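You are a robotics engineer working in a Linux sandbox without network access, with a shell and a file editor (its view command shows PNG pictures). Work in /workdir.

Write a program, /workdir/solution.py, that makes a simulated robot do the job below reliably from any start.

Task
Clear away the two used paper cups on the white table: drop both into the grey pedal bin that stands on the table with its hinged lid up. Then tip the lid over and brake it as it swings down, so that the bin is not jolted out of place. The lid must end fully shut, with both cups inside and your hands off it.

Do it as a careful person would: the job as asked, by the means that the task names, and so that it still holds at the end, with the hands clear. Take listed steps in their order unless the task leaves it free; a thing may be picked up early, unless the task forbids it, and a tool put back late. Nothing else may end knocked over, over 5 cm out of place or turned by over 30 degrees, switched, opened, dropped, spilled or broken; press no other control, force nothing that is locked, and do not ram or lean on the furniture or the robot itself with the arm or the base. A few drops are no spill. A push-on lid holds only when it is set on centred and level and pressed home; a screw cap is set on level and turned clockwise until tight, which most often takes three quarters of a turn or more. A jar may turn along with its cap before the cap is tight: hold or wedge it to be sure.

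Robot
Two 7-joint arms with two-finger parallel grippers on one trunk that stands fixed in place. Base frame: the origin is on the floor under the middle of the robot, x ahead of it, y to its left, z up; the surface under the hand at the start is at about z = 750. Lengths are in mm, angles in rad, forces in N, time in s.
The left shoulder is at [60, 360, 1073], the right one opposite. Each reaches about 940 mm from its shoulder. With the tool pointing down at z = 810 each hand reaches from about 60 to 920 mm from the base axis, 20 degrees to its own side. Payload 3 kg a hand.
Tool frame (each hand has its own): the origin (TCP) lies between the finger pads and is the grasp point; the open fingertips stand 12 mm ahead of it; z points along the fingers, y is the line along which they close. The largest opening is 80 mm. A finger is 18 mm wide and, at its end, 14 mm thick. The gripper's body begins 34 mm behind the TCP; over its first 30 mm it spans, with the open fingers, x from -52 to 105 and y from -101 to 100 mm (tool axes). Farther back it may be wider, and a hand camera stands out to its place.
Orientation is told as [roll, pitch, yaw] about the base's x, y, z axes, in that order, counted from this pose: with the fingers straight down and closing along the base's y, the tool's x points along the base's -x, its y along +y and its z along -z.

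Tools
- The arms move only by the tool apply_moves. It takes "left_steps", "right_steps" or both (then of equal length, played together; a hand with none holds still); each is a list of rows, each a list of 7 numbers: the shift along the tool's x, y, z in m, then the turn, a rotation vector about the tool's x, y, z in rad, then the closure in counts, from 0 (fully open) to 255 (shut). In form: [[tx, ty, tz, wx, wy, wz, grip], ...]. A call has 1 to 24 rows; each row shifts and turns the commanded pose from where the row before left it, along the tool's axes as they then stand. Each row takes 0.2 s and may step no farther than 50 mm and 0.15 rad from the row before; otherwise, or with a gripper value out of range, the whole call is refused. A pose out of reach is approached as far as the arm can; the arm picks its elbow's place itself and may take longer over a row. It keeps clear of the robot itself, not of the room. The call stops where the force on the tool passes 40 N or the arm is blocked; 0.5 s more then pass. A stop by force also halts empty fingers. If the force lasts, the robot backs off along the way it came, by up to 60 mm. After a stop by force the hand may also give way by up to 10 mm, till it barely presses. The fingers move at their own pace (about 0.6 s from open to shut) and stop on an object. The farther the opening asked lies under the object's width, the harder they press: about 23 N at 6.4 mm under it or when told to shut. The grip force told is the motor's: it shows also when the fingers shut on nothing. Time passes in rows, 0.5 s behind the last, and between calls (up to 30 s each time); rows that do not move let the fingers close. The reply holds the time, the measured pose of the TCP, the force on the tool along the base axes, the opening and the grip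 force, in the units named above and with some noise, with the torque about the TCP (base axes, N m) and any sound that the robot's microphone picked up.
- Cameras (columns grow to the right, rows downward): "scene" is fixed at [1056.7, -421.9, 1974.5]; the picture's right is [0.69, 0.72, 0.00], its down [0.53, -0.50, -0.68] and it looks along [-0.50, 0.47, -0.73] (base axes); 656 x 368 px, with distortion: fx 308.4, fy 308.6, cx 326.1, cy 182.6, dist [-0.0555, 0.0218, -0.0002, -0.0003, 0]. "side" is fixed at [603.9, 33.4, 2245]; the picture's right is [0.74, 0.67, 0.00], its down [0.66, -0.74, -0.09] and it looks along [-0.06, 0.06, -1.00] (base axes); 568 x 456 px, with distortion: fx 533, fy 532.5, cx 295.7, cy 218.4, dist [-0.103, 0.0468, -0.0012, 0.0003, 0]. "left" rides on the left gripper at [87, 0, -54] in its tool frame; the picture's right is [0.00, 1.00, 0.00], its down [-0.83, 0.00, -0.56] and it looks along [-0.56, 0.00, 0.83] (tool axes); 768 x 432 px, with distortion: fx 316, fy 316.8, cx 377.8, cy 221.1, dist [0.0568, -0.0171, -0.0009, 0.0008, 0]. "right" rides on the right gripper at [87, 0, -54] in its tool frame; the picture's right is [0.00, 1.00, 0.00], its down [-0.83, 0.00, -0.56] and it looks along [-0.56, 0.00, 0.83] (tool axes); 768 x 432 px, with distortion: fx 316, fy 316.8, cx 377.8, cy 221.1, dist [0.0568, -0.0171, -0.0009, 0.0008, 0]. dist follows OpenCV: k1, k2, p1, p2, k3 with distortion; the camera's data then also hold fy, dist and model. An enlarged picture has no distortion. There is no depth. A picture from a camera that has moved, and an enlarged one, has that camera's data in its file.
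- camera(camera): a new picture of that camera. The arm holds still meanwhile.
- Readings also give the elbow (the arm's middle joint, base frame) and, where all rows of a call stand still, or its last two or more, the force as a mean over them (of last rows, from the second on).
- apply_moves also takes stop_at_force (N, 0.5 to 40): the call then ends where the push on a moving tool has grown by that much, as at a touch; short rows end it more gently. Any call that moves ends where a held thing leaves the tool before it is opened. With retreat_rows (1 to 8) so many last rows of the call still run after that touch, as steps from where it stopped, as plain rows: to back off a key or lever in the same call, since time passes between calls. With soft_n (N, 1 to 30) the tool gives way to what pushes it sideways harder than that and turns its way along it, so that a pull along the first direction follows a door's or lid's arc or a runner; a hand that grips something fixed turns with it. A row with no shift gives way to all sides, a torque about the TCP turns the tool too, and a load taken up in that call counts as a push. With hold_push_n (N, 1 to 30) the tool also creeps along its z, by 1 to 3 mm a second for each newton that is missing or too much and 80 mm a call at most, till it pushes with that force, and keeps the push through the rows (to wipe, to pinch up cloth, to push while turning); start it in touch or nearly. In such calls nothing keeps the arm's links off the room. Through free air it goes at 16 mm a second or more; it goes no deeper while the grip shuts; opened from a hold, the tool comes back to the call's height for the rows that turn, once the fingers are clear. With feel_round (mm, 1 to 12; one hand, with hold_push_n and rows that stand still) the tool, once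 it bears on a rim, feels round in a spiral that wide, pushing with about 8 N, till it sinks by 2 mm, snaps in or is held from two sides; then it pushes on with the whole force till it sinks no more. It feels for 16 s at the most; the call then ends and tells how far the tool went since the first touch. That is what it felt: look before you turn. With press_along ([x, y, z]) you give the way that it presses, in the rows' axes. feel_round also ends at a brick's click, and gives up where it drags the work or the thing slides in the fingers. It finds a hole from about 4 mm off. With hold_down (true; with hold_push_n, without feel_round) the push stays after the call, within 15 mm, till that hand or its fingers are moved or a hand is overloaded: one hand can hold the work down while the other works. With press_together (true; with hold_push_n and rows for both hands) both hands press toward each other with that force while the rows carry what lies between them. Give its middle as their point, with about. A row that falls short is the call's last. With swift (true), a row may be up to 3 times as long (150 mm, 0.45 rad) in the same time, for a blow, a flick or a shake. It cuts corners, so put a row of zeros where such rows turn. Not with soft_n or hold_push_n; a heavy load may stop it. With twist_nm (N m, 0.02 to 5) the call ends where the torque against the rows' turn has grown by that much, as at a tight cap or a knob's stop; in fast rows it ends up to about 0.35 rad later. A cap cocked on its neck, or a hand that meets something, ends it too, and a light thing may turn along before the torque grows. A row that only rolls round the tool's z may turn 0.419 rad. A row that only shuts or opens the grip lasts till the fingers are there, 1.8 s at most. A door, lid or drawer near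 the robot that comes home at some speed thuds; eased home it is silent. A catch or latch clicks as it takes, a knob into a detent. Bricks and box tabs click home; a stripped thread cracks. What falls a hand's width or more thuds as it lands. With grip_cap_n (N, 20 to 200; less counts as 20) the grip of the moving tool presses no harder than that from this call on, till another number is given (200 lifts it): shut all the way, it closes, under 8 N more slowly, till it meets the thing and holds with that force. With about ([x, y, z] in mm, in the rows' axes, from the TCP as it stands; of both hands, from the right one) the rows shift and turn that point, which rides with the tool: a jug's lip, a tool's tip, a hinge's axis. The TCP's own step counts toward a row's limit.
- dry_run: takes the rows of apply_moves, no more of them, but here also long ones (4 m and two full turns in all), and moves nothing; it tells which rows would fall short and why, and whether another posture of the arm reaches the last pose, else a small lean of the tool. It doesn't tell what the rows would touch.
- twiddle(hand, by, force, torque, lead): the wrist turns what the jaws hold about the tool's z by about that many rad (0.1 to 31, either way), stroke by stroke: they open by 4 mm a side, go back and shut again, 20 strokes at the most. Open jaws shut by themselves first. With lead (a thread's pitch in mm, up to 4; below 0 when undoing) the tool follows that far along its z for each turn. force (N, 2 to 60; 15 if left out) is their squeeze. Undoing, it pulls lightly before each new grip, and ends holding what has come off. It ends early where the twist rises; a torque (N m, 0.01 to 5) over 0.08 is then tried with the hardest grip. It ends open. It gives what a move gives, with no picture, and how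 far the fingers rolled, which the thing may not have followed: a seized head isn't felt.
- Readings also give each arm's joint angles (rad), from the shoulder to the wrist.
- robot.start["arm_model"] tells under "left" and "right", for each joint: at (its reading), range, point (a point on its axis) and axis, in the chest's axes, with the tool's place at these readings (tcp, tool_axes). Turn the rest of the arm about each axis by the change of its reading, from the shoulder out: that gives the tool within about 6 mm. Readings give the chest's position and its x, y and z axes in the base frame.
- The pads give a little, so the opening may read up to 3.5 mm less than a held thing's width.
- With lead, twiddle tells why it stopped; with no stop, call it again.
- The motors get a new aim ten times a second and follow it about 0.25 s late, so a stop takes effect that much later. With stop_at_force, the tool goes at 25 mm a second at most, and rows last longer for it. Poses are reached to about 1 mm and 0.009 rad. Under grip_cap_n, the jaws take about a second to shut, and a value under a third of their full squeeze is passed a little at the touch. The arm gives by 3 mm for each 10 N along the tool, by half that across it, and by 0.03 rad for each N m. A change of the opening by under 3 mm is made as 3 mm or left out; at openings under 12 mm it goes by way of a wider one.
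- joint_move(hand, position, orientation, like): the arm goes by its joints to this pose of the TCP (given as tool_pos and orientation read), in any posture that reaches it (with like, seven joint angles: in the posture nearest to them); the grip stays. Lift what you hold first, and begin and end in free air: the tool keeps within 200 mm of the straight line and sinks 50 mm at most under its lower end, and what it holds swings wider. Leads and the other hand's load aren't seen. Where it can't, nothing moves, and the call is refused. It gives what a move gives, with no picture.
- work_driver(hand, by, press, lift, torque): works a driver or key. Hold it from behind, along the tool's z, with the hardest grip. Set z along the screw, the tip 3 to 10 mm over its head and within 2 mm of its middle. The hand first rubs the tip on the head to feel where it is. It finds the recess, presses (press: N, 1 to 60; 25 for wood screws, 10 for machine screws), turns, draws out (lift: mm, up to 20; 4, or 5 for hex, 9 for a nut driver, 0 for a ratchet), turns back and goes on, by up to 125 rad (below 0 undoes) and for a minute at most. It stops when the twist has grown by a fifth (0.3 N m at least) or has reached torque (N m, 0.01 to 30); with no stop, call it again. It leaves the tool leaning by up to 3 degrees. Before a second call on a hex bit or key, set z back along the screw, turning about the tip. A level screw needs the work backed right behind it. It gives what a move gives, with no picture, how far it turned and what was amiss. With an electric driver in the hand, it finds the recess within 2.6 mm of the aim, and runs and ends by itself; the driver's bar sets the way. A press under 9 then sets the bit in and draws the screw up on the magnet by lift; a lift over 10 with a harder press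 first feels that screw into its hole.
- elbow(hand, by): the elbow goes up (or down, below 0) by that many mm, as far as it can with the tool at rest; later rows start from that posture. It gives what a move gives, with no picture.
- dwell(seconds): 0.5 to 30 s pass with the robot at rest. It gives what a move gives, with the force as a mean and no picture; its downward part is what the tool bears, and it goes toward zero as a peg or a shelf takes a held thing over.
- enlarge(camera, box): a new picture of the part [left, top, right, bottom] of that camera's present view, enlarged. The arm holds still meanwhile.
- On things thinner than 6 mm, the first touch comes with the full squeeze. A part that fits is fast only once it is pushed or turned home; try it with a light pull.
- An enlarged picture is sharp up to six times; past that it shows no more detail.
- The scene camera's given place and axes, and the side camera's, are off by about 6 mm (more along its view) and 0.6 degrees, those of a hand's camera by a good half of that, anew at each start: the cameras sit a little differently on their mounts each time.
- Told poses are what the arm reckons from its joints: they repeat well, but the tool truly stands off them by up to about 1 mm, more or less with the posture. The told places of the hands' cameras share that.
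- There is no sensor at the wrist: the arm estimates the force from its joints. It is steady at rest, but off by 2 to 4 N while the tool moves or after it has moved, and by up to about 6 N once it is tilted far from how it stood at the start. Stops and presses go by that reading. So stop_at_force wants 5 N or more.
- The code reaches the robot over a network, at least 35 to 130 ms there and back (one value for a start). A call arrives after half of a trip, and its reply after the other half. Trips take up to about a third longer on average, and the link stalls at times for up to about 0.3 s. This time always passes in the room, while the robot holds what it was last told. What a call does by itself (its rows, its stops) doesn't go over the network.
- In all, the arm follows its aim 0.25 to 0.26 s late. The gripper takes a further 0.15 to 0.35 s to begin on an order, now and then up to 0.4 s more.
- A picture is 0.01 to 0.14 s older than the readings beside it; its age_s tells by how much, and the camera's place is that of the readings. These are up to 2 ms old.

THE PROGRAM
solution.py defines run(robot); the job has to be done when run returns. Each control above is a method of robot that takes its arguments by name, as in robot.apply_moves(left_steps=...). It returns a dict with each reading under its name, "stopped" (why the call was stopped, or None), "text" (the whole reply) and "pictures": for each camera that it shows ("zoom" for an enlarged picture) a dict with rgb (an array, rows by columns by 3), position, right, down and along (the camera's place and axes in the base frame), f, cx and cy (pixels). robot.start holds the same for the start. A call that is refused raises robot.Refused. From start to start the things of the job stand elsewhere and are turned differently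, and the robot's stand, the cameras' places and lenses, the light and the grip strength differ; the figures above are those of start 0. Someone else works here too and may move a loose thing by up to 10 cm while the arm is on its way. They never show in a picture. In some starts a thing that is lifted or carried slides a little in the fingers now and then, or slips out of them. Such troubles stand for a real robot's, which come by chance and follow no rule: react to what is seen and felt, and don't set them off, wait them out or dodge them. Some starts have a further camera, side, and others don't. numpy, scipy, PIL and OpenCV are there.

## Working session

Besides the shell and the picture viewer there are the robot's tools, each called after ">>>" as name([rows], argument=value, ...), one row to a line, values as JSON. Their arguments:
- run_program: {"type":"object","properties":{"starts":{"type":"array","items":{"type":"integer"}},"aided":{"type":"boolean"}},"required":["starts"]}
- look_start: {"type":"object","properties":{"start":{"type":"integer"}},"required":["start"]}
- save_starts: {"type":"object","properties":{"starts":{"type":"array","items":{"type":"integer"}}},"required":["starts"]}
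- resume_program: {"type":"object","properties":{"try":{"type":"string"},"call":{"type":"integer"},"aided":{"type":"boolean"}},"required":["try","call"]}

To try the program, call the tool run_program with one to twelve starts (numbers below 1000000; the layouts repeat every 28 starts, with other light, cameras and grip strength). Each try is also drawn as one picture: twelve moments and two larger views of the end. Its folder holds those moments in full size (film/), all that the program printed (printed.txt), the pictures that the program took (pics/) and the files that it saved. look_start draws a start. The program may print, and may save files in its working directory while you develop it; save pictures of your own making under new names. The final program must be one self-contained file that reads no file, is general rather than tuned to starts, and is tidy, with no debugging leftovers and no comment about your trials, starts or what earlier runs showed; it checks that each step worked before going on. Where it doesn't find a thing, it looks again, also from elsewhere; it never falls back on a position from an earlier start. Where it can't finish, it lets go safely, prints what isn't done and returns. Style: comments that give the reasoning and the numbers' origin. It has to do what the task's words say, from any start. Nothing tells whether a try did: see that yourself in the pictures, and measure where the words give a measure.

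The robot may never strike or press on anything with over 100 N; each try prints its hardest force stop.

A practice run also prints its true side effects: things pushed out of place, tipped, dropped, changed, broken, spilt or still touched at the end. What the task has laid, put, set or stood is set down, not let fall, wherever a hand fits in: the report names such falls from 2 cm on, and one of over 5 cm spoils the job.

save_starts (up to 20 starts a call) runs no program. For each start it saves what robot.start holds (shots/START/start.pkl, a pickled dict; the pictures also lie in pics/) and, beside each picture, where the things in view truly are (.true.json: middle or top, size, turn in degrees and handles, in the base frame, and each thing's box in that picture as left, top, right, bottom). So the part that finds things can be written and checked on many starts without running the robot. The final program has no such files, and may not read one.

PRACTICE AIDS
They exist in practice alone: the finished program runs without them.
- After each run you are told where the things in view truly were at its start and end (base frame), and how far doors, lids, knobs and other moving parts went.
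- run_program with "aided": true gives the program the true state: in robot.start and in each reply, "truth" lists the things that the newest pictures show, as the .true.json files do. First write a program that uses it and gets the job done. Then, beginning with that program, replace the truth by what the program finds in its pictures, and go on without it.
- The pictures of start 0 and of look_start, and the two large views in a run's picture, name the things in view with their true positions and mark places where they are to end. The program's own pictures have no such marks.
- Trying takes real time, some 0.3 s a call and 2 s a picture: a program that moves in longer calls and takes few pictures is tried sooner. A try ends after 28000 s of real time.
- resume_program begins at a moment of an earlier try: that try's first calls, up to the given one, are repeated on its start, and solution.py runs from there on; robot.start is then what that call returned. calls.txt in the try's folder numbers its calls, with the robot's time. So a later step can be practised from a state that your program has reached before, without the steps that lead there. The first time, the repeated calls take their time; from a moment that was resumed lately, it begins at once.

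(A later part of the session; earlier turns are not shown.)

```bash
cd /workdir && cat src/c_see.py
```

```text
# ---------------------------------------------------------------------------- pictures

class View:
    """A picture with its camera, and with the robot's own parts that stood in its way."""

    def __init__(self, camera, picture, blockers):
        self.camera = camera
        self.told = (np.array(picture["position"], float),
                     np.array([picture[name] for name in ("right", "down", "along")], float))
        self.eye, self.axes = self.told
        self.focal = np.array([picture["f"], picture.get("fy", picture["f"])])
        self.centre = np.array([picture["cx"], picture["cy"]])
        self.lens = np.array(picture.get("dist", np.zeros(5)), float)
        rgb = np.asarray(picture["rgb"], np.float32)
        self.size = np.array(rgb.shape[1::-1])
        # In logarithms, the light's strength and colour are mere offsets. The constant keeps
        # the grain in the blacks from growing.
        red, green, blue = np.moveaxis(np.log(rgb / np.percentile(rgb.mean(2), 90) + 0.06), -1, 0)
        self.grey = (red + green + blue) / 3
        # Colours are told as light, warmth and greenness.
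        self.colour = np.stack([self.grey, red - blue, green - (red + blue) / 2], -1)

        # How far each fourth pixel sees before it meets one of the blocking spheres.
        rows, columns = np.mgrid[:self.size[1] + 4:4, :self.size[0] + 4:4]
        rays = self.rays(np.stack([columns, rows], -1)).astype(np.float32)
        self.depth = np.full(rows.shape, np.inf, np.float32)
        for *centre, radius in blockers:
            to = centre - self.eye
            along = rays @ to
            met = (along > 0) & (to @ to - along ** 2 < radius ** 2)
            self.depth[met] = np.minimum(self.depth[met], norm(to))

    def remount(self, error):
        """Allows for the camera's shift and turn on its mount, given in its own axes."""
        eye, axes = self.told
        self.eye = eye + error[:3] @ axes
        self.axes = Rotation.from_rotvec(error[3:]).as_matrix().T @ axes

    def rays(self, pixels):
        matrix = np.array([[self.focal[0], 0, self.centre[0]], [0, self.focal[1], self.centre[1]],
                           [0, 0, 1]])
        flat = cv2.undistortPoints(pixels.reshape(-1, 1, 2).astype(float), matrix, self.lens)
        return unit(flat.reshape(pixels.shape) @ self.axes[:2] + self.axes[2])

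    def project(self, points):
        """Pixels; far outside the picture for what lies beside or behind the camera."""
        local = (points - self.eye) @ self.axes.T
        x, y = np.moveaxis(local[..., :2] / np.maximum(local[..., 2:], 1e-3), -1, 0).clip(-9, 9)
        k1, k2, p1, p2, _ = self.lens
        square = np.minimum(x * x + y * y, 2.5)  # the lens's formula holds no farther out
        gain = 1 + k1 * square + k2 * square ** 2
        return self.centre + self.focal * np.stack(
            [x * gain + 2 * p1 * x * y + p2 * (square + 2 * x * x),
             y * gain + 2 * p2 * x * y + p1 * (square + 2 * y * y)], -1)

    def sees(self, points, bin_=None, margin=12.0):
        """Whether the points are in the picture, and hidden by neither robot nor bin."""
        pixels = self.project(points)
        inside = ((pixels >= 1) & (pixels <= self.size - 2)).all(-1)
        column, row = np.moveaxis((pixels.clip(0, self.size - 1) / 4 + 0.5).astype(int), -1, 0)
        seen = inside & (norm(points - self.eye) < self.depth[row, column])
        return seen if bin_ is None else seen & ~bin_.hides(points, self.eye, margin)

    def ground(self, points):
        """Where the lines of sight through the points meet the table's plane."""
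        rays = points - self.eye
        return self.eye + times((self.eye[2] - TABLE_Z) / np.maximum(-rays[..., 2], 1), rays)

    def pixel_size(self, points):
        """The mm that a pixel covers there."""
        return np.maximum((points - self.eye) @ self.axes[2], 1) / self.focal[0]


def sample(image, pixels):
    if image.ndim == 3:
        return np.stack([sample(plane, pixels) for plane in np.moveaxis(image, -1, 0)], -1)
    return ndimage.map_coordinates(image, np.moveaxis(pixels[..., ::-1], -1, 0), order=1,
                                   mode="nearest")


# ---------------------------------------------------------------------------- seeing the bin

def box(*sides):
    return np.stack(grid(*sides), -1).astype(float)


# The bin's convex parts as clouds of points: the lid's in its own frame, the others from the
# bin's foot with x toward the pedal.
BIN_PARTS = {
    "mouth": ring(BIN_MOUTH_RADIUS, 344),
    "collar": np.vstack([ring(BIN_RADIUS, 337), ring(BIN_RADIUS, 344)]),
    "body": np.vstack([ring(121, 15), ring(121, 335)]),
    "base": np.vstack([ring(124.5, 0), ring(124.5, 14)]),
    "pedal": box(*PEDAL),
    "disc": np.vstack([ring(LID_RADIUS, LID_UNDERSIDE)] + [
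        ring(LID_RADIUS * np.cos(a), LID_EDGE_TOP + LID_DOME * np.sin(a))
        for a in (0, 0.5, 0.9, 1.25)]) + [HINGE_BACK, 0, 0],
    "tab": box((240, TAB_END), (-TAB_HALF_WIDTH, TAB_HALF_WIDTH), (TAB_UNDERSIDE, TAB_TOP))}
ROUND_PARTS, LID_PARTS = ("mouth", "collar", "body", "base"), ("disc", "tab")


def outline(cloud, eye):
    """Points about 14 mm apart round a convex cloud's outline, and the way out of it."""
    middle = cloud.mean(0)
    local = (cloud - eye) @ tool_axes(middle - eye, [0.1, 0.2, 0.3])
    flat = local[:, :2] / np.maximum(local[:, 2:], 1)
    corners = cloud[cv2.convexHull(flat.astype(np.float32), returnPoints=False)[:, 0]]
    sides = np.roll(corners, -1, 0) - corners
    ends = np.cumsum(norm(sides))
    way = np.arange(7, ends[-1], 14)
    i = np.searchsorted(ends, way)
    points = corners[i] + times(1 - (ends[i] - way) / norm(sides[i]), sides[i])
    outward = unit(np.cross(sides[i], points - eye))
    return points, times(np.sign(dot(outward, points - middle)), outward)


def bin_edges(bin_, view, parts):
    """The edges that the view should show: points, ways out, and the names of their parts."""
    outlines = []
    for part in parts:
        cloud = BIN_PARTS[part]
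        outlines.append(outline(bin_.on_lid(cloud) if part in LID_PARTS
                                else bin_.foot + cloud @ turn(UP, bin_.heading).T, view.eye))
    points, outward = (np.vstack(column) for column in zip(*outlines))
    part = np.repeat(parts, [len(o[0]) for o in outlines])
    seen = view.sees(points) & np.where(part == "mouth", ~bin_.lid_hides(points, view.eye, 5.0),
                                        ~bin_.hides(points + 4 * outward, view.eye, -4.0))
    # Where one part's outline runs into another part, there is no edge.
    height = points[:, 2] - TABLE_Z
    seen &= (part != "body") | ((height > 25) & (height < 325))
    seen &= (part != "tab") | (norm(points - bin_.on_lid([HINGE_BACK, 0, 0])) > LID_RADIUS + 6)
    return points[seen], outward[seen], part[seen]


def find_edges(view, points, outward, part, reach):
    """How far out from each point (mm) the picture has an edge, and how clear it is (0 to 1)."""
    pixel = view.pixel_size(points)
    step = np.maximum(0.5 * pixel, reach / 14)
    offsets = step[:, None] * np.arange(-18, 19)
    along = times(1.5 * pixel, unit(np.cross(outward, points - view.eye)))
    line = points[:, None] + offsets[..., None] * outward[:, None]
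    profile = sum(sample(view.grey, view.project(line + s * along[:, None])) for s in (-1, 0, 1))
    rise = ndimage.gaussian_filter1d(profile, 1.2, axis=1, order=1) * 2
    # The grey parts may be lighter or darker than what is behind them; the black ones are darker.
    rise = np.where(np.isin(part, ("body", "disc"))[:, None], np.abs(rise), rise)
    left, middle, right = rise[:, :-2], rise[:, 1:-1], rise[:, 2:]
    offsets = offsets[:, 1:-1] + step[:, None] * (right - left) / np.maximum(
        4 * middle - 2 * (left + right), 1e-6)
    clear = np.tanh(middle / 0.35) * ((middle > left) & (middle >= right) & (middle > 0.04))
    nearness = np.exp(-0.5 * (offsets / np.maximum(reach, pixel)[:, None]) ** 2)
    best = np.arange(len(points)), np.argmax(clear * nearness, 1)
    return np.where(clear[best] > 0, offsets[best], 0), (clear * nearness)[best]


def fit_bin(bin_, views, mounts, parts, reaches):
    """Moves the bin, and the cameras on their mounts, until the edges agree.

    Returns the bin, the cameras' errors, and how well the edges were found (0 to 1).
    """
    cameras = sorted({view.camera for view in views})
    # The errors to expect: 6 mm and 0.6 degrees in all, a good half of that at the hands.
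    spread = np.concatenate([[100, 100, 1]] + [
        np.array([4, 4, 7, 0.007, 0.007, 0.007]) * (0.55 if camera in HANDS else 1)
        for camera in cameras])
    errors = np.array([mounts.get(camera, np.zeros(6)) for camera in cameras])
    for reach in reaches:
        rows, gaps, weights, clears = [], [], [], []
        for view in views:
            k = cameras.index(view.camera)
            view.remount(errors[k])
            points, outward, part = bin_edges(bin_, view, parts)
            gap, clear = find_edges(view, points, outward, part, reach)
            row = np.zeros((len(points), len(spread)))
            row[:, :2] = outward[:, :2]
            row[:, 2] = np.cross(points - bin_.foot, outward)[:, 2]
            row[:, 3 + 6 * k:9 + 6 * k] = -np.c_[
                outward @ view.axes.T, np.cross(points - view.eye, outward) @ view.axes.T]
            rows.append(row)
            gaps.append(gap)
            clears.append(clear)
            # Neighbouring points err alike, so each counts as if it were off by 1.5 px and 2 mm.
            weights.append(clear / ((1.5 * view.pixel_size(points)) ** 2 + 4))
        rows, gaps, weights, clears = map(np.concatenate, (rows, gaps, weights, clears))
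        prior = np.concatenate([np.zeros(3), -errors.ravel()]) / spread ** 2
        change = np.zeros(len(spread))
        for _ in range(4):
            trust = weights / (1 + (2 * (gaps - rows @ change) / reach) ** 2) ** 2
            change = np.linalg.solve(rows.T * trust @ rows + np.diag(spread ** -2.0),
                                     rows.T @ (trust * gaps) + prior)
        bin_ = replace(bin_, x=bin_.x + change[0], y=bin_.y + change[1],
                       heading=bin_.heading + change[2])
        errors = errors + change[3:].reshape(-1, 6)
    return bin_, {**mounts, **dict(zip(cameras, errors))}, clears.sum() / max(len(clears), 60)


def edge_score(bin_, views, parts, reach):
    """The sum of the edges' clearness, less what chance gives in a cluttered room."""
    return sum((find_edges(view, *bin_edges(bin_, view, parts), reach)[1] - 0.25).sum()
               for view in views)


def find_bin(views, mounts):
    """Searches the whole room for the open bin. Returns what fit_bin does."""
    # The mouth is black (a tenth of white at most), and only at the bin's height do the views
    # agree on where that black disc is.
    points = plane(12.0, BIN_TOP)
    radius = 12.0 * np.hypot(*np.ogrid[-14:15, -14:15])
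    disc, border = radius < BIN_MOUTH_RADIUS - 5, (radius > BIN_RADIUS + 10) & (radius < 170)
    kernel = disc / disc.sum() - border / border.sum()
    votes = 0
    for view in views:
        black = np.clip((np.log(0.3) - sample(view.grey, view.project(points))) / 0.4, 0, 1)
        votes = votes + cv2.filter2D(black * view.sees(points), -1, kernel).clip(0)
    x, y, _ = points[np.unravel_index(np.argmax(votes), votes.shape)]
    # Without its lid, which is yet to be found, the bin is alike all round.
    bin_, mounts, _ = fit_bin(Bin(x, y, 0.0, -np.pi / 2), views, mounts, ROUND_PARTS, (20, 12, 8))
    bin_ = max((Bin(bin_.x, bin_.y, heading) for heading in around(72)),
               key=lambda b: edge_score(b, views, ("pedal", *LID_PARTS), 8.0))
    return fit_bin(bin_, views, mounts, tuple(BIN_PARTS), (10, 7, 5, 4, 4))


def lid_angle(bin_, views):
    """A shut lid has much the collar's outline, so the edges that it would hide count too."""
    parts = ("mouth", "collar", *LID_PARTS)
    return max(np.linspace(0, LID_OPEN, 48),
               key=lambda angle: edge_score(replace(bin_, lid=angle), views, parts, 5.0))


# ---------------------------------------------------------------------------- seeing the table

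def bare_table(view, bin_):
    """Which pixels look like the bare table: as pale as the top round the bin, and smooth."""
    points = bin_.foot + np.vstack([ring(radius, 0) for radius in range(180, 700, 60)])
    colours = sample(view.colour, view.project(points[view.sees(points, bin_)]))
    if len(colours) < 20:
        colours = view.colour.reshape(-1, 3)
    pale = colours[colours[:, 0] >= np.percentile(colours[:, 0], 85) - 0.2]
    light, warm, green = np.moveaxis(
        cv2.GaussianBlur(view.colour, (0, 0), 1.0) - np.median(pale, 0), -1, 0)
    rough = np.hypot(*np.gradient(light))
    # Shadows take up to a third of the light, and fade in over several pixels.
    return (light > -0.45) & (np.hypot(warm, 2 * green) < 0.16) & (rough < 0.05)


def find_table(views, bin_):
    """The outline of the top on which the bin stands."""
    points = plane(Room.CELL, TABLE_Z)
    seen = np.array([view.sees(points, bin_) for view in views])
    bare = np.array([sample(bare_table(view, bin_) * 1.0, view.project(points)) for view in views])
    # Walls and cupboards are pale too, but the other views see floor where they seem to be.
    top = ndimage.binary_opening((bare * seen).sum(0) > np.maximum(0.6 * seen.sum(0), 1.5),
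                                 iterations=2)
    labels, _ = ndimage.label(top | (norm(points - bin_.foot) < 2 * BIN_RADIUS) & ~(
        ((1 - bare) * seen).sum(0) > 1.5))
    top &= labels == labels.flat[np.argmin(norm(points - bin_.foot))]
    corners = np.vstack([points[top], bin_.foot + ring(BIN_RADIUS, 0)])[:, :2]
    return cv2.boxPoints(cv2.minAreaRect(corners.astype(np.float32))).astype(float)


def map_clutter(views, bin_, cups, table):
    """The distance from each cell of the room's grid to the other things on the table.

    A cell is free if any view sees the bare table through it. What remains is somewhat larger
    than the things themselves, which errs on the safe side.
    """
    cells = Room.CORNER + Room.CELL * np.moveaxis(np.indices(Room.CELLS), 0, -1)
    over = on_table(table, cells) > 0
    points = cells[over]
    free, count, sights = np.zeros(len(points), bool), 0, 0
    for view in views:
        rays, ground = unit(points - view.eye), view.ground(points)
        counts = view.sees(ground, bin_, 25.0) & (on_table(table, ground) > 15)
        for cup in cups:
            counts &= norm(np.cross(rays, cup.middle - view.eye)) > 70
        # Things are grown by two pixels, for the cameras' errors and to close glass outlines.
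        bare = ndimage.binary_erosion(bare_table(view, bin_), iterations=2, border_value=1)
        free |= counts & (sample(bare * 1.0, view.project(points)) > 0.5)
        count, sights = count + counts, sights + times(counts, rays)
    maybe, sure = np.zeros((2, *Room.CELLS), bool)
    maybe[over] = ~free & (count > 0)
    sure[over] = ~free & (norm(sights) < np.cos(np.radians(17)) * count)
    # Where lines of sight cross well, close to a footprint, a cell is sure, and so is what bears
    # it, glass or not. Elsewhere, only what stands straight up from the table is taken.
    sure &= ndimage.binary_dilation(maybe[..., 0], iterations=3)[..., None]
    taken = np.logical_or.accumulate(sure[..., ::-1], 2)[..., ::-1] | maybe & (
        np.logical_and.accumulate(ndimage.binary_dilation(maybe, np.ones((3, 3, 1))), 2))
    taken[0, 0, 0] = True  # so that there is always something to measure from
    depth = np.maximum(ndimage.distance_transform_edt(taken) - 1, 0)
    return Room.CELL * (ndimage.distance_transform_edt(~taken) - depth)


# ---------------------------------------------------------------------------- seeing the cups

def paint_cup(cup, eye, rays):
    """The colours that the rays would see, against the table's, and which of them meet the cup.

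    The numbers are read from close pictures: white card, a brown sleeve from 15 to 65 mm with
    a dark stripe, and shade that deepens toward the table and toward the cup's floor.
    """
    slope = np.tan(CUP_TAPER)
    foot = CUP_FOOT_RADIUS / slope  # from the tip of the wall's cone
    start = eye - cup.middle + (CUP_HEIGHT / 2 + foot) * cup.axis
    rise, height = rays @ cup.axis, start @ cup.axis
    a, b, c = (product - (1 + slope ** 2) * axial for product, axial in (
        (1, rise ** 2), (rays @ start, rise * height), (start @ start, height ** 2)))
    root = np.sqrt(np.maximum(b * b - a * c, 0))
    with np.errstate(all="ignore"):
        far = np.stack([(-b - root) / a, (-b + root) / a, (foot - height) / rise])
        up = height + far * rise - foot  # on the outside, the inside and the floor
        met = (up > 0) & (up < CUP_HEIGHT) & (root > 0)
        met[2] = a * far[2] ** 2 + 2 * b * far[2] + c < 0
    face = np.argmin(np.where(met, far, np.inf), 0)
    far, up = (np.take_along_axis(np.where(met, v, 0), face[None], 0)[0] for v in (far, up))
    inside = (face == 1) | (face == 2) & (rise < 0)
    band = np.digitize(np.abs(up - 40), (7.5, 25))
    z = eye[2] + far * rays[..., 2]
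    shade, shadow = -0.55 * np.exp(-(z - TABLE_Z).clip(0) / 35), 0
    if cup.stance == "lying":
        # The light comes from above: the wall's top is brighter, and the table beside it darker.
        shade += 0.12 * np.clip((z - cup.middle[2]) / CUP_RIM_RADIUS, 0, 1)
        ground = eye - cup.middle + times((TABLE_Z - eye[2]) / rays[..., 2].clip(None, -0.01), rays)
        off_axis = ground - times(np.clip(ground @ cup.axis, -30, 30), cup.axis)
        shadow = -0.35 * np.exp(-(norm(off_axis[..., :2]) / 45) ** 2)
    light = np.where(inside, np.interp(up, (0, 20, 45, 80), (-1.15, -0.7, -0.3, 0.05)),
                     np.choose(band, (-0.72, -0.37, 0.05)) + shade)
    warm = np.where(inside, 0.1, np.choose(band, (0.15, 0.55, 0.07)))
    met = met.any(0)
    return np.stack([np.where(met, light, shadow), warm * met, 0 * warm], -1), met


def match_cups(view, cups, bin_, table, reach, step):
    """How well the view fits each cup, and how much of it shows, at each shift along x and y.

    The cups stand at one place. The picture is laid out on the level plane through their middle.
    """
    shifts, middle = int(reach / step), cups[0].middle
    slant = np.abs(middle - view.eye)[:2] / max(view.eye[2] - middle[2], 1)
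    half = ((70 + 50 * slant.clip(0, 3)) / step).astype(int) + shifts
    x, y = np.mgrid[-half[0]:half[0] + 1, -half[1]:half[1] + 1] * step
    points = middle + np.stack([x, y, 0 * x], -1)
    seen, ground = view.sees(points, bin_), view.ground(points)
    if seen.mean() < 0.05:
        return np.zeros((len(cups), 2, 2 * shifts + 1, 2 * shifts + 1))
    backed = (on_table(table, ground) > 8) & view.sees(ground, bin_)
    picture = cv2.GaussianBlur(sample(view.colour, view.project(points)), (0, 0), 0.7)
    if (seen & backed).any():
        # What is greener, bluer or darker than any part of a cup is some other thing.
        light, warm, green = np.moveaxis(picture - np.median(picture[seen & backed], 0), -1, 0)
        backed &= ~ndimage.binary_dilation((np.abs(green) > 0.12) | (warm < -0.3) | (light < -1.2))
    seen = np.stack([seen & backed, seen & ~backed], -1).astype(np.float32)
    # Colour counts more than light, which shadows upset.
    weights = np.float32([1, 1.5, 3])
    picture *= weights
    rays = unit(points - view.eye)[shifts:-shifts, shifts:-shifts]
    blur = np.hypot(0.7, 0.8 * view.pixel_size(middle) / step)
    results = []
    for cup in cups:
        model, met = paint_cup(cup, view.eye, rays)
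        model = cv2.GaussianBlur(model.astype(np.float32), (0, 0), blur) * weights
        # The cup's surroundings count too, but only where they are the table's top.
        near = np.stack([ndimage.distance_transform_edt(~met) * step < 20,
                         ndimage.binary_erosion(met)], -1).astype(np.float32)

        def total(of_picture, of_model):
            return cv2.matchTemplate(seen * of_picture, near * of_model, cv2.TM_CCORR)

        # Twice the covariance over the sum of the variances: 1 for the same shape and contrast.
        count = total(1, 1) + 1e-3
        together = 0
        spread = (total(dot(picture, picture)[..., None], 1)
                  + total(1, dot(model, model)[..., None]) + 0.002 * count)
        for p, m in zip(np.split(picture, 3, -1), np.split(model, 3, -1)):
            sum_p, sum_m = total(p, 1), total(1, m)
            together += total(p, m) - sum_p * sum_m / count
            spread -= (sum_p ** 2 + sum_m ** 2) / count
        results.append([2 * together / np.maximum(spread, 0.002 * count),
                        np.clip(3 * count / near[..., 0].sum() - 0.8, 0, 1)])
    return np.array(results)


def fit_cup(views, cups, bin_, table, reach, step=4.0):
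    """The one of these cups that fits the views best when moved by up to reach."""
    fits, shares = np.moveaxis([match_cups(view, cups, bin_, table, reach, step)
                                for view in views], 2, 0)
    scores = (fits * shares).sum(0) / np.maximum(shares.sum(0), 1)
    # A cup is upright unless it has fallen: the other stances have to fit clearly better.
    scores -= np.array([0.05 * (cup.stance != "upright") for cup in cups])[:, None, None]
    best = np.unravel_index(np.argmax(scores), scores.shape)
    cup, (dx, dy) = cups[best[0]], (np.array(best[1:]) - int(reach / step)) * step
    return replace(cup, x=cup.x + dx, y=cup.y + dy, score=float(scores[best]))


def fit_any_cup(views, x, y, bin_, table, reach, step=4.0):
    """The best cup near a place, in whatever stance."""
    cups = [Cup(x, y), Cup(x, y, "upturned")] + [Cup(x, y, "lying", h) for h in around(12)]
    cup = fit_cup(views, cups, bin_, table, reach, 5.0)
    turns = np.radians(np.arange(-16, 17, 4)) if cup.stance == "lying" else [0]
    return fit_cup(views, [replace(cup, heading=cup.heading + t) for t in turns], bin_, table,
                   12.0, step)


def find_cups(views, bin_, table):
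    """What looks most like a cup on the table, best first."""
    # Spots of a cup's size that are darker or browner than their surroundings are tried.
    points = plane(8.0, TABLE_Z + CUP_HEIGHT / 2)
    spots, count = 0, 0
    for view in views:
        seen = view.sees(points, bin_) & (on_table(table, view.ground(points)) > 0)
        light, warm, _ = np.moveaxis(sample(view.colour, view.project(points)), -1, 0)
        near, wide = (ndimage.gaussian_filter((warm - light) * seen, s)
                      / (ndimage.gaussian_filter(1.0 * seen, s) + 1e-6) for s in (2.5, 7))
        spots, count = spots + (near - wide).clip(0, 0.3) * seen, count + seen
    spots = ndimage.gaussian_filter(spots / np.maximum(count, 1.5), 1.5)
    peaks = (spots == ndimage.maximum_filter(spots, 9)) & (spots > 0.04)
    peaks &= bin_.body_distance(points) > 0
    found = []
    for cup in sorted((fit_any_cup(views, x, y, bin_, table, 35.0) for x, y, _ in points[peaks]),
                      key=lambda c: -c.score):
        # A cup can be neither in another's place nor in the pedal's, which is a like dark spot.
        if (all(cup.away(other) > 2 * CUP_FOOT_RADIUS for other in found)
                and bin_.body_distance(cup.middle) > 20):
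            found.append(cup)
    return found
```

```bash
cd /workdir && cat src/d_move.py
```

```text
# ---------------------------------------------------------------------------- moving

class Hands:
    """The robot's controls, with the room's model kept up to date."""

    def __init__(self, robot, room):
        self.robot, self.room = robot, room
        self.readings, self.thuds = {}, 0
        self.note(robot.start)

    def note(self, reply):
        self.readings.update(reply)
        self.thuds += "thud" in str(reply.get("heard"))
        for hand in HANDS:
            self.room.joints[hand] = np.array(self.readings[f"{hand}_joint angles"])
        return reply

    def pose(self, hand):
        tool = Rotation.from_euler("xyz", self.readings[f"{hand}_orientation"]).as_matrix()
        return np.array(self.readings[f"{hand}_tool_pos"]), tool @ TOOL_DOWN

    def gap(self, hand):
        return self.readings[f"{hand}_finger_gap"]

    def ask(self, control, **arguments):
        try:
            return getattr(self.robot, control)(**arguments)
        except self.robot.Refused as refusal:
            raise Trouble(f"{control} was refused: {refusal}") from None

    def call(self, control, **arguments):
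        reply = self.note(self.ask(control, **arguments))
        if reply["stopped"]:
            raise Stopped(f"{control} was stopped: {reply['stopped']}")

    def travel(self, hand, way):
        """Goes by the joints, in legs so short that the arm has no other way to choose."""
        arm, last = self.room.arms[hand], self.room.joints[hand]
        for stop in way:
            length = norm(np.diff(arm.pose(np.linspace(last, stop, 10))[0], axis=0)).sum()
            legs = 1 + int(max(norm(stop - last) / 1.2, length / 300))
            for q in np.linspace(last, stop, legs + 1)[1:]:
                position, tool = arm.pose(q)
                angles = Rotation.from_matrix(tool @ TOOL_DOWN).as_euler("xyz")
                self.call("joint_move", hand=hand, position=position.tolist(),
                          orientation=angles.tolist(), like=q.tolist())
            last = stop

    def begin(self, plans, preferred=None):
        """Goes to the first posture of the best plan to which there is a way.

        preferred: tells the poses that the way should keep to, if it can.
        """
        for allowed in (preferred, None) if preferred else (None,):
            for plan in plans[:18:3]:
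                way = self.room.route(plan.hand, plan.posture, self.gap(plan.hand), allowed)
                if way is not None:
                    self.room.tried.append((plan.hand, plan.posture))
                    self.travel(plan.hand, way)
                    return plan
        self.room.tried += [(plan.hand, plan.posture) for plan in plans[:18:6]]
        raise Trouble("the arm has no clear way there")

    def rows(self, hand, positions, tools, gaps, speed):
        """Rows through the poses, at this many mm a second and at most 0.5 rad a second."""
        here, facing = self.pose(hand)
        rows = []
        for position, tool, gap in zip(positions, tools, gaps):
            shift = position - here
            rotation = Rotation.from_matrix(facing.T @ tool).as_rotvec()
            count = 1 + int(max(norm(shift) / (0.2 * speed), norm(rotation) / 0.1))
            closure = int(round(255 * (1 - gap / FULL_GAP)))
            for _ in range(count):
                rows.append([*(facing.T @ shift / count / 1000).tolist(),
                             *(rotation / count).tolist(), closure])
                facing = facing @ Rotation.from_rotvec(rotation / count).as_matrix()
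            here = position
        return rows

    def lead(self, hand, positions, tools, gaps, speed, **options):
        """Leads the tool in straight lines through the poses."""
        first = 0
        while first < len(positions):
            # Each call starts from the measured pose, so that errors do not add up.
            for end in range(len(positions), first, -1):
                rows = self.rows(hand, positions[first:end], tools[first:end], gaps[first:end],
                                 speed)
                if len(rows) <= 24:
                    break
            for i in range(0, len(rows), 24):
                self.call("apply_moves", **{f"{hand}_steps": rows[i:i + 24]}, **options)
            if norm(self.pose(hand)[0] - positions[end - 1]) > 6:
                raise Trouble("the arm fell short")
            first = end

    def play(self, plan, steps, speed, gap=None, **options):
        """Leads the tool through these steps of a plan."""
        steps = list(steps)
        self.lead(plan.hand, plan.positions[steps], plan.tools[steps],
                  plan.gaps[steps] if gap is None else [gap] * len(steps), speed, **options)

    def grip(self, hand, gap):
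        """The rows that stand still cover the gripper's delay of up to 0.75 s."""
        row = [0, 0, 0, 0, 0, 0, int(round(255 * (1 - gap / FULL_GAP)))]
        self.note(self.ask("apply_moves", **{f"{hand}_steps": [row] * 4}))


# ---------------------------------------------------------------------------- looking

class Eyes:
    """The cameras. What they show goes into the room's model."""

    # A finger as its own camera sees it: how far out from the pad, z, and a radius.
    FINGER = ((6, 4, 14), (8, -8, 14), (13, -20, 15), (20, -32, 17))
    BIN_SEEN = 0.55  # over half of the model's edges; a cluttered room offers a quarter by chance
    # A match of 1 is perfect. A cup that is small or half hidden in the picture may come down
    # to what a like thing reaches, so between these two marks a closer look decides.
    CUP_SEEN, CUP_SURE = 0.6, 0.8

    def __init__(self, hands, cameras):
        self.hands, self.room, self.cameras = hands, hands.room, cameras
        self.mounts = {}  # each camera's error on its mount
        self.bin_views = []  # all that have shown the bin where it now stands
        self.table = None
        self.doubted = []  # cups that a close look did not bear out

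    def view(self, camera, picture):
        blockers = [Room.FRAME]
        for hand, arm in self.room.arms.items():
            gap, (position, tool) = self.hands.gap(hand), self.hands.pose(hand)
            spheres = np.c_[arm.spheres(self.room.joints[hand], gap), arm.radii]
            if hand == camera:
                spheres = np.vstack([spheres[:arm.link_count - 2]] + [
                    [*(position + tool @ [0, side * (gap / 2 + out), z]), radius]
                    for side in (-1, 1) for out, z, radius in self.FINGER])
            blockers.append(spheres)
            if self.room.loads[hand] is not None:
                blockers.append([*(position + tool @ self.room.loads[hand]), CUP_BOUND + 5])
        view = View(camera, picture, np.vstack(blockers))
        view.remount(self.mounts.get(camera, np.zeros(6)))
        return view

    def look(self, *cameras):
        return [self.view(camera, self.hands.ask("camera", camera=camera)["pictures"][camera])
                for camera in cameras or self.cameras]

    def enlarge(self, view, point):
        """A sharper view of 130 mm round the point; the camera must not have moved since."""
        centre, half = view.project(point), max(130 / view.pixel_size(point), 32)
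        box_ = np.concatenate([centre - half, centre + half]).clip(0, np.tile(view.size, 2))
        reply = self.hands.ask("enlarge", camera=view.camera, box=[int(edge) for edge in box_])
        return self.view(view.camera, reply["pictures"]["zoom"])

    def bin_stands(self, bin_, views):
        """Whether the views show the bin at this place."""
        now, _, seen = fit_bin(bin_, views, self.mounts, tuple(BIN_PARTS), (10, 7, 5))
        # The cameras' errors on their mounts allow for about 8 mm and 2 degrees.
        return (seen > self.BIN_SEEN and norm(now.foot - bin_.foot) < 12
                and abs(now.heading - bin_.heading) < 0.06)

    def follow_bin(self, views):
        """Brings the bin's place up to date. Returns whether it stood where it was thought to."""
        if self.room.bin is not None and self.bin_stands(self.room.bin, views):
            self.bin_views = self.bin_views[-24:] + views
            self.room.bin, self.mounts, _ = fit_bin(self.room.bin, self.bin_views, self.mounts,
                                                    tuple(BIN_PARTS), (7, 5, 4, 4))
            return True
        now, mounts, seen = find_bin(views, self.mounts)
        if seen < self.BIN_SEEN:
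            raise Trouble("the open bin was not seen")
        self.room.bin, self.mounts, self.bin_views = now, mounts, list(views)
        return False

    def survey(self, wanted, earlier=()):
        """Finds the bin, the cups and the other things. Returns the views.

        Doubtful spots are enlarged until so many cups are found. earlier: views from other
        places, taken just before.
        """
        views = self.look()
        self.follow_bin(views)
        bin_, every = self.room.bin, views + list(earlier)
        if self.table is None:
            self.table = find_table(every, bin_)
        cups = []
        for cup in find_cups(every, bin_, self.table)[:wanted + 3]:
            if cup.score < self.CUP_SURE:
                if len(cups) >= wanted or cup.score < 0.45:
                    break
                nearest = sorted((view for view in views if view.sees(cup.middle, bin_)),
                                 key=lambda view: view.pixel_size(cup.middle))
                sharp = [self.enlarge(view, cup.middle) for view in nearest[:2]]
                cup = fit_any_cup(sharp or every, cup.x, cup.y, bin_, self.table, 25.0)
            # Each close look that found no cup at the place speaks against one.
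            if cup.score - 0.05 * sum(cup.away(c) < 25 for c in self.doubted) > self.CUP_SEEN:
                cups.append(cup)
        self.room.cups = cups
        self.room.clutter = map_clutter(every, bin_, cups, self.table)
        return every

    def watch(self, hand, cup):
        """The cup as the hand's camera sees it from close by."""
        seen = fit_any_cup(self.look(hand), cup.x, cup.y, self.room.bin, self.table, 25.0, 2.0)
        # A best match at the very edge of the search means that the cup stands farther off.
        if seen.score < 0.55 or seen.stance != cup.stance or seen.away(cup) > 24:
            self.doubted.append(cup)
            raise Trouble("the cup is no longer as it was seen")
        return seen
```

```bash
cd /workdir && cat src/e_job.py; cat dev/tail10.py dev/t25.py dev/sum.sh dev/sumu.sh
```

```text
# ---------------------------------------------------------------------------- the job

class Job:
    """The steps in their order, each with its check and its way out of trouble."""

    CUPS = 2
    # Either arm's posture of rest: drawn back, with the hand 170 mm above the raised lid's top
    # and its camera overlooking the table.
    PARKED = np.array([-0.2, -0.5, 0.0, 1.2, 0.0, 2.35, -0.55])
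    # The force reading is off by up to 4 N in motion; twice that is a touch.
    TOUCH = 8.0

    def __init__(self, robot):
        self.room = Room(robot.start)
        self.hands = Hands(robot, self.room)
        self.eyes = Eyes(self.hands, list(robot.start["pictures"]))
        self.first_views = [self.eyes.view(*item) for item in robot.start["pictures"].items()]
        self.inside = 0  # cups that were let go in the bin's mouth and heard to land
        self.unsure = 0  # cups that left the fingers over it in any other way

    def work(self):
        try:
            self.eyes.follow_bin(self.first_views)
        except Trouble:
            pass  # the survey looks again, from the postures of rest
        self.attempt(self.clear_cups, 16)
        self.attempt(self.shut_lid, 6)

    def give_up(self, reason):
        """Tells what is left to do, and takes the hands away."""
        print(f"Not done, because {reason}: {self.inside} of {self.CUPS} cups are in the bin, "
              "and the lid has not been seen shut.")
        try:
            self.park()
        except Trouble as trouble:
            print(f"The hands stay where they are: {trouble}.")

    def attempt(self, step, most):
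        """Each attempt begins with the hands at rest, and with a fresh look."""
        self.room.tried.clear()
        for _ in range(most):
            try:
                self.park()
                return step()
            except Trouble as trouble:
                print(f"Setback: {trouble}.")
        raise GiveUp("there were too many setbacks")

    def park(self):
        for hand in HANDS:
            if norm(self.room.joints[hand] - self.PARKED) > 0.2:
                self.back_off(hand)
                way = self.room.route(hand, self.PARKED, self.hands.gap(hand))
                if way is None:
                    raise Trouble("the arm has no clear way back")
                self.hands.travel(hand, way)
            if self.hands.gap(hand) < FULL_GAP - 5 and self.room.loads[hand] is None:
                self.hands.grip(hand, FULL_GAP)

    def back_off(self, hand):
        """Takes a hand that is low or close to something 70 mm away from it, in a straight line."""
        q, gap = self.room.joints[hand], self.hands.gap(hand)
        position, tool = self.hands.pose(hand)
        if self.room.clearance(hand, q, gap) > 20 and position[2] > TABLE_Z + 140:
            return
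        home = unit(self.room.arms[hand].shoulder - position)
        ways = unit([-tool[:, 2], UP, UP - tool[:, 2], UP + home, home - tool[:, 2]])
        positions = position + np.array([0, 23, 46, 70])[:, None, None] * ways
        path = self.room.arms[hand].follow(np.tile(q, (len(ways), 1)), positions, [tool] * 4)
        # Straight back is the way that the fingers came in, so it gets 10 mm in its favour.
        best = np.argmax(self.room.clearance(hand, path, gap).mean(0) + [10, 0, 0, 0, 0])
        self.hands.lead(hand, positions[-1:, best], [tool],
                        [gap if self.room.loads[hand] is None else 0.0], 60)

    # ------------------------------------------------------------------------ the cups

    def clear_cups(self):
        """Goes on until a survey finds the table clear, with both cups accounted for."""
        for _ in range(2 * self.CUPS + 1):
            earlier, self.first_views = self.first_views, []
            views = self.eyes.survey(self.CUPS - self.inside, earlier)
            self.inside = max(min(self.inside, self.CUPS - len(self.room.cups)), 0)
            choice = self.inside < self.CUPS and (self.choose() or self.search(views))
            if not choice:
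                return
            cup, plans, relay = choice
            self.carry(self.pick(cup, plans), cup, relay)
            self.park()
        raise Trouble("the table is not yet clear")

    def search(self, views):
        """Looks from elsewhere until there is a cup to take; returns None if none is left.

        It looks closer at cups that seem hemmed in, then wherever the table has been seen worst.
        """
        bin_, points = self.room.bin, plane(30.0, TABLE_Z + CUP_HEIGHT / 2)
        reach = np.min([norm(points - arm.shoulder) for arm in self.room.arms.values()], 0)
        points = points[(on_table(self.eyes.table, points) > 30) & (reach < 1100)
                        & (bin_.body_distance(points) > CUP_RIM_RADIUS)]
        targets = [cup.middle for cup in self.room.cups]
        looked, extra = np.zeros(len(points)), []
        for _ in range(2 if self.inside + max(self.unsure, len(targets)) >= self.CUPS else 6):
            sharpness = sum(view.sees(points, bin_, 40.0) / view.pixel_size(points)
                            for view in views)
            target = targets.pop() if targets else points[np.argmin(sharpness + 100 * looked)]
            looked += norm(points - target) < 150
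            eyes = target + np.vstack([ring(out, up, 8) for out in (100, 300) for up in (400, 600)])
            extra += self.look_from(eyes[[not bin_.hides(target, e, 40.0) for e in eyes]], target)
            views = self.eyes.survey(self.CUPS - self.inside, extra)
            choice = self.choose()
            if choice:
                return choice
        # The map has things up to a cell too large. As a last resort that margin is given up.
        self.room.clutter += Room.CELL
        choice = self.choose()
        if choice:
            return choice
        likely = (Eyes.CUP_SEEN + Eyes.CUP_SURE) / 2
        if self.inside + self.unsure < self.CUPS or any(c.score > likely for c in self.room.cups):
            raise GiveUp("a cup is out of reach" if self.room.cups else "a cup is not to be seen")
        print("A cup fell at the bin's mouth and is not on the table: it is taken to be inside.")
        self.inside = self.CUPS
        return None

    def look_from(self, eyes, target):
        """A hand's view of the target from one of these places, if any can be reached."""
        plans = [plan for hand in HANDS for plan in plan_views(self.room, hand, eyes, target)]
        if not plans:
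            return []
        views = self.eyes.look(self.hands.begin(sorted(plans, key=lambda plan: plan.cost)).hand)
        self.park()
        return views

    def choose(self):
        """The easiest cup, ways for one hand to take it, and whether the other has to drop it."""
        options, drops = [], {}
        for hand, cup in itertools.product(HANDS, self.room.cups):
            plans = []
            picks = plan_picks(self.room, hand, cup)[:40]
            for plan in picks:
                load = load_after(plan, cup)
                key = hand, round(load[1] / 30)
                if key not in drops:
                    drops[key] = plan_drops(self.room, hand, load)
                plans += [replace(plan, cost=plan.cost + drop.cost) for drop in drops[key][:1]]
            if picks:
                options.append((cup, sorted(plans, key=lambda p: p.cost) or picks, not plans))
        for cup, plans, relay in sorted(options, key=lambda o: (o[2], o[1][0].cost)):
            hand, load = plans[0].hand, load_after(plans[0], cup)
            if not relay or (plan_drops(self.room, HANDS[hand == "left"], load)
                             and plan_relay(self.room, hand, cup, load, self.eyes.table)):
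                return cup, plans, relay
        return None

    def pick(self, cup, plans):
        """Takes hold of the cup. Returns the plan as it was carried out."""
        hand, gap = plans[0].hand, plans[0].gaps[0]
        self.hands.grip(hand, gap)
        plan = self.hands.begin(plans)
        # The aim is set anew from above, and once more just before the fingers pass the rim.
        for steps in ((0, 1, 2), (2, 3, 4)):
            seen = self.eyes.watch(hand, cup)
            plan = plan.shifted(cup.middle, seen.middle, seen.heading - cup.heading)
            self.room.cups[self.room.cups.index(cup)] = cup = seen
            rest = slice(steps[0], None)
            path = self.room.arms[hand].follow(self.room.joints[hand], plan.positions[rest],
                                               plan.tools[rest])
            if close_clearance(self.room, hand, cup, gap, path).min() < 0:
                raise Trouble("there is no room for the hand at the cup")
            self.hands.play(plan, steps, 50, stop_at_force=self.TOUCH)
        self.hands.grip(hand, 0.0)
        if not self.holds(hand):
            self.hands.grip(hand, gap)
            raise Trouble("the fingers missed the cup")
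        self.room.cups.remove(cup)
        self.room.loads[hand] = load_after(plan, cup)
        self.room.tried.clear()
        return plan

    def holds(self, hand):
        """The wall with its rolled rim keeps the jaws about 4 mm apart; empty, they read 0."""
        return self.hands.gap(hand) > 1.2

    def carry(self, pick, cup, relay):
        """Lifts the cup and drops it into the bin, or else sets it down."""
        hand, gap = pick.hand, pick.gaps[0]
        for attempt in range(7):
            try:
                if attempt == 0:
                    self.hands.play(pick, (3, 2, 1, 0), 80, 0.0)
                else:
                    self.back_off(hand)
                if attempt < 4 and not relay:
                    return self.drop(hand, gap)
                plans = plan_relay(self.room, hand, cup, self.room.loads[hand], self.eyes.table)
                return self.set_down(plans if plans and attempt < 5 else [pick])
            except Trouble as trouble:
                self.hands.grip(hand, 0.0)
                if not self.holds(hand):
                    self.room.loads[hand] = None
                    off_axis = norm((self.hands.pose(hand)[0] - self.room.bin.foot)[:2])
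                    # The hand goes on for up to 100 mm after the cup has left it.
                    self.unsure += int(off_axis < BIN_RADIUS + 100)
                    raise Trouble("the cup slipped out of the fingers") from None
                print(f"Setback: {trouble}.")
        raise GiveUp(f"the {hand} hand can neither drop its cup nor set it down")

    def bring(self, plans):
        """Takes a held cup to where one of the plans begins."""
        def careful(position, tool):
            # As one carries any cup: not upside down, and over the table.
            over = on_table(self.eyes.table, position + tool @ self.room.loads[plans[0].hand])
            return (tool[..., 2, 2] < -0.2) & (over > 10)

        return self.hands.begin(plans, careful)

    def set_down(self, plans):
        plan = self.bring(plans)
        try:
            self.hands.play(plan, (1, 2, 3, 4), 50, 0.0, stop_at_force=self.TOUCH)
        except Trouble:
            # A cup that has slid in the fingers meets the table up to 20 mm early.
            if self.hands.pose(plan.hand)[0][2] > plan.positions[-1, 2] + 20:
                raise
        self.hands.grip(plan.hand, plan.gaps[-1])
        self.room.loads[plan.hand] = None
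        self.room.tried.clear()

    def drop(self, hand, gap):
        bin_ = self.room.bin
        plan = self.bring(plan_drops(self.room, hand, self.room.loads[hand]))
        if not self.eyes.follow_bin(self.eyes.look()):
            raise Trouble("the bin stands elsewhere now")
        plan = plan.shifted(bin_.foot, self.room.bin.foot, 0.0)
        self.hands.play(plan, (1, 2), 50, stop_at_force=self.TOUCH)
        if not self.holds(hand):
            raise Trouble("the fingers are empty")
        # A cup left hanging on a finger shows when the jaws shut again.
        thuds = self.hands.thuds
        for opening in (gap, (gap + FULL_GAP) / 2, FULL_GAP):
            self.hands.grip(hand, opening)
            self.hands.grip(hand, 0.0)
            if not self.holds(hand):
                break
        else:
            raise Trouble("the cup clings to the fingers")
        self.room.loads[hand] = None
        self.room.tried.clear()
        if self.hands.thuds > thuds:
            self.inside += 1
        else:
            self.unsure += 1

    # ------------------------------------------------------------------------ the lid

    def shut_lid(self):
        """Goes on until the lid is seen shut, with the hands at rest."""
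        for _ in range(2):
            views = self.eyes.look()
            angle = lid_angle(self.room.bin, views)
            if angle < np.radians(3) and self.eyes.bin_stands(replace(self.room.bin, lid=0), views):
                return
            # Short of upright it can only have stuck; nearer, it lies against its stop.
            self.room.bin = replace(self.room.bin, lid=angle if 0.05 < angle < 1.4 else LID_OPEN)
            self.eyes.follow_bin(views)
            self.swing()
            self.park()
        raise Trouble("the lid is not seen to be shut")

    def swing(self):
        """Takes the lid's edge between the fingers, tips it over, and bears it down."""
        bin_ = self.room.bin
        # Ending on the tab is the gentler way, and comes first unless three tries have failed.
        for on_tab in (True, False) if len(self.room.tried) < 3 else (False, True):
            plans = [plan for hand in HANDS for plan in plan_swings(self.room, hand, on_tab)]
            if plans:
                break
        else:
            raise GiveUp("the lid is out of reach")
        plan = self.hands.begin(sorted(plans, key=lambda plan: plan.cost))
        if not self.eyes.follow_bin(self.eyes.look()):
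            raise Trouble("the bin stands elsewhere now")
        plan = plan.shifted(bin_.foot, self.room.bin.foot, self.room.bin.heading - bin_.heading)
        end, thuds = SWING_IN + SWING_ROUND, self.hands.thuds
        try:
            self.hands.play(plan, range(SWING_IN), 50, FULL_GAP, stop_at_force=self.TOUCH)
            self.hands.grip(plan.hand, plan.gaps[SWING_IN - 1])
            # A third of the way down, the lid has to have come along.
            self.hands.play(plan, range(SWING_IN, SWING_IN + 8), 50)
            if lid_angle(self.room.bin, self.eyes.look()) > 0.85 * bin_.lid:
                raise Trouble("the fingers missed the lid")
            self.hands.play(plan, range(SWING_IN + 8, end - 5), 70)
            self.hands.play(plan, range(end - 5, end - 3), 30)
            if on_tab:
                # It lands at 0.03 rad a second; falling freely, such a disc would have 11.
                self.hands.play(plan, range(end - 3, end), 7)
            else:
                self.wedge_out(plan, range(end - 3, end))
        except Trouble:
            # The lid may be lying on the finger: it is taken back up rather than let fall.
            at = np.argmin(norm(plan.positions[:end] - self.hands.pose(plan.hand)[0]))
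            if at < end - 1:
                self.hands.play(plan, range(max(at - 1, 0), -1, -1), 50)
                raise
        self.room.bin = replace(self.room.bin, lid=0.0)
        self.hands.play(plan, range(end, end + SWING_OUT), 40)
        if self.hands.thuds > thuds:
            print("The lid was heard to land: it was not braked to the very end.")

    def wedge_out(self, plan, steps):
        """Lets the lid down by the disc's edge, under which no finger fits in the end.

        The fingertip's corner is a wedge: the lid lies on the pad, and the end face is set on
        the collar. As that face slides off the collar, the lid slides down the pad and is home.
        """
        gap = plan.gaps[steps[0] - 1]  # jaws that move would be taken for a touch
        try:
            self.hands.play(plan, steps, 5, gap, stop_at_force=6.0)
        except Stopped:
            position, tool = self.hands.pose(plan.hand)
            down = -tool[:, 1] * np.sign(tool[2, 1])
            # The face is 14 mm long.
            self.hands.lead(plan.hand, [position + 16 * down], [tool], [gap], 5)


def run(robot):
    job = Job(robot)
    try:
        job.work()
    except Exception as reason:  # whatever the reason, the robot is to be left safe
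        job.give_up(reason)


import builtins, pickle, time, traceback
_out=open('out.txt','w'); _T={}; _clock=[0]
def print(*a,**k): builtins.print(f'[{_clock[0]:.0f}]',*a,file=_out,flush=True)
def _truth(r):
    if r.get('truth'):
        for t in r['truth']:
            if 'lid' in t['name']: _T['lid']=t
            if t['name']=='bin': _T['bin']=t
        _T['cups']=[t for t in r['truth'] if t['name']=='paper cup']
def _wrap(cls,name,after):
    f=getattr(cls,name)
    def g(self,*a,**k):
        t=time.process_time(); r=f(self,*a,**k); after(self,r,a,time.process_time()-t); return r
    setattr(cls,name,g)
def _cup(c):
    d=min([np.hypot(c.x-t['centre'][0],c.y-t['centre'][1]) for t in _T.get('cups',[])] or [-1])
    return f'{c.stance[:3]}({c.x:.0f},{c.y:.0f}) s{c.score:.2f} e{d:.0f}'
def _bin(self,r,a,dt):
    b=self.room.bin; s=''
    if 'lid' in _T:
        l=_T['lid']; f=unit([-l['axis'][1],l['axis'][0],0]); d=b.hinge-l['pivot']
        s=f'err front {d@f:.1f} side {d@np.cross(UP,f):.1f} head {np.degrees(angle_about(UP,f,b.front)):.1f}'
    print('bin',r,s)
_wrap(Eyes,'follow_bin',_bin)
_wrap(Eyes,'survey',lambda s,r,a,dt:print('survey',a[0],[_cup(c) for c in s.room.cups],f'{dt:.0f}s'))
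_wrap(Job,'choose',lambda s,r,a,dt:print('choose none') if not r else print('choose',_cup(r[0]),r[1][0].hand,'RELAY'*r[2],f'cost {r[1][0].cost:.1f} lean {np.degrees(np.arccos(-r[1][0].tools[0][2,2])):.0f} {dt:.0f}s'))
_wrap(Hands,'begin',lambda s,r,a,dt:print('  at',r.hand,r.positions[0].round(),f'cost {r.cost:.1f} lean {np.degrees(np.arccos(-r.tools[0][2,2])):.0f} {dt:.0f}s'))
_fac,_la,_fb=fit_any_cup,lid_angle,fit_bin
def fit_any_cup(views,*a):
    c=_fac(views,*a)
    if a[4]==25.: print('  fit',len(views),_cup(c))
    return c
def lid_angle(*a):
    r=_la(*a); print('lid',round(np.degrees(r)),'true',_T.get('lid',{}).get('now')); return r
def fit_bin(*a):
    r=_fb(*a)
    if a[4]==(10,7,5): print(f'  fresh q{r[2]:.2f} d{norm(r[0].foot-a[0].foot):.1f} h{np.degrees(r[0].heading-a[0].heading):.1f}')
    return r
class _Robot:
    def __init__(s,r): s.r=r; s.start=r.start; s.Refused=r.Refused; s.log=[]; _truth(r.start)
    def __getattr__(s,n):
        def f(**k):
            try: r=getattr(s.r,n)(**k)
            except s.r.Refused as e: print('REFUSED',n,e,k if n=='joint_move' else ''); raise
            _truth(r); _clock[0]=r.get('clock',_clock[0])
            if r.get('heard') or r.get('stopped'): print('   ',n,r.get('heard'),r.get('stopped'),[r[h+'_tool_pos'] for h in HANDS])
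            s.log.append((n,k,r)); return r
        return f
_run=run
def run(robot):
    R=_Robot(robot); t=time.time()
    try: _run(R)
    except Exception: print(traceback.format_exc())
    print('end',f'{time.time()-t:.0f}s real, {time.process_time():.0f} cpu'); pickle.dump((robot.start,R.log),open('log.pkl','wb'))

import random
_done=[0]; _tr=Hands.travel
def _travel(self,hand,way):
    if self.room.loads[hand] is None or _done[0]: return _tr(self,hand,way)
    _done[0]=1; pts=[self.room.joints[hand]]+list(way); L=np.r_[0,np.cumsum(norm(np.diff(pts,axis=0)))]
    u=random.uniform(0.1,0.85)*L[-1]; k=np.searchsorted(L,u); q=pts[k-1]+(pts[k]-pts[k-1])*(u-L[k-1])/(L[k]-L[k-1])
    _tr(self,hand,list(way[:k-1])+[q]); print('forced slip at',self.pose(hand)[0].round()); self.grip(hand,60); raise Trouble('forced')
Hands.travel=_travel
from replay import *
import time
for n in (2016,2017,2023,2025):
    path=f'../runs/035_start{n}/log.pkl'; extra=[]; last=None
    for k,(job,V,T) in enumerate(looks(path)):
        if len(V)>1:
            try: job.eyes.follow_bin(V)
            except Trouble: break
            if all(norm(job.room.joints[h]-Job.PARKED)<0.2 for h in HANDS): last=V; st=dict(job.room.joints)
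            if job.eyes.table is None: job.eyes.table=find_table(V+job.first_views,job.room.bin)
        elif V[0].eye[2]>1080: extra+=V
    room=job.room; room.joints=st
    for W in (last,last+extra):
        room.cups=[c for c in find_cups(W,room.bin,job.eyes.table) if c.score>0.6]
        room.clutter=map_clutter(W,room.bin,room.cups,job.eyes.table); o=[]
        for add in (0,15):
            room.clutter+=add; t=time.time()
            o.append([(h[0],round(float(P[0].cost),1),round(float((c.middle-P[0].positions[-1])@c.axis))) for c in room.cups for h in HANDS for P in [plan_picks(room,h,c)] if P])
        print(n,len(W),[(c.stance[:2],round(c.score,2)) for c in room.cups],o,'%.1fs'%(time.time()-t))
#!/bin/bash
for d in /workdir/runs/$1_start*; do echo -n "== ${d##*_}: "; grep -i "setback\|refus\|not done\|trace\|error\|stay\|lid\|thud\|stop\|left the\|end " $d/out.txt | sed 's/\[\[.*//; s/  */ /g; s/apply_moves //; s/ None//; s/true/t/; s/Setback: //' | cut -c1-130 | tr '\n' ';'; echo; done
#!/bin/bash
for d in /workdir/runs/$1_start*; do echo -n "== ${d##*_}: "; cat $d/printed.txt | cut -c1-110 | tr '\n' ';'; echo; done
```

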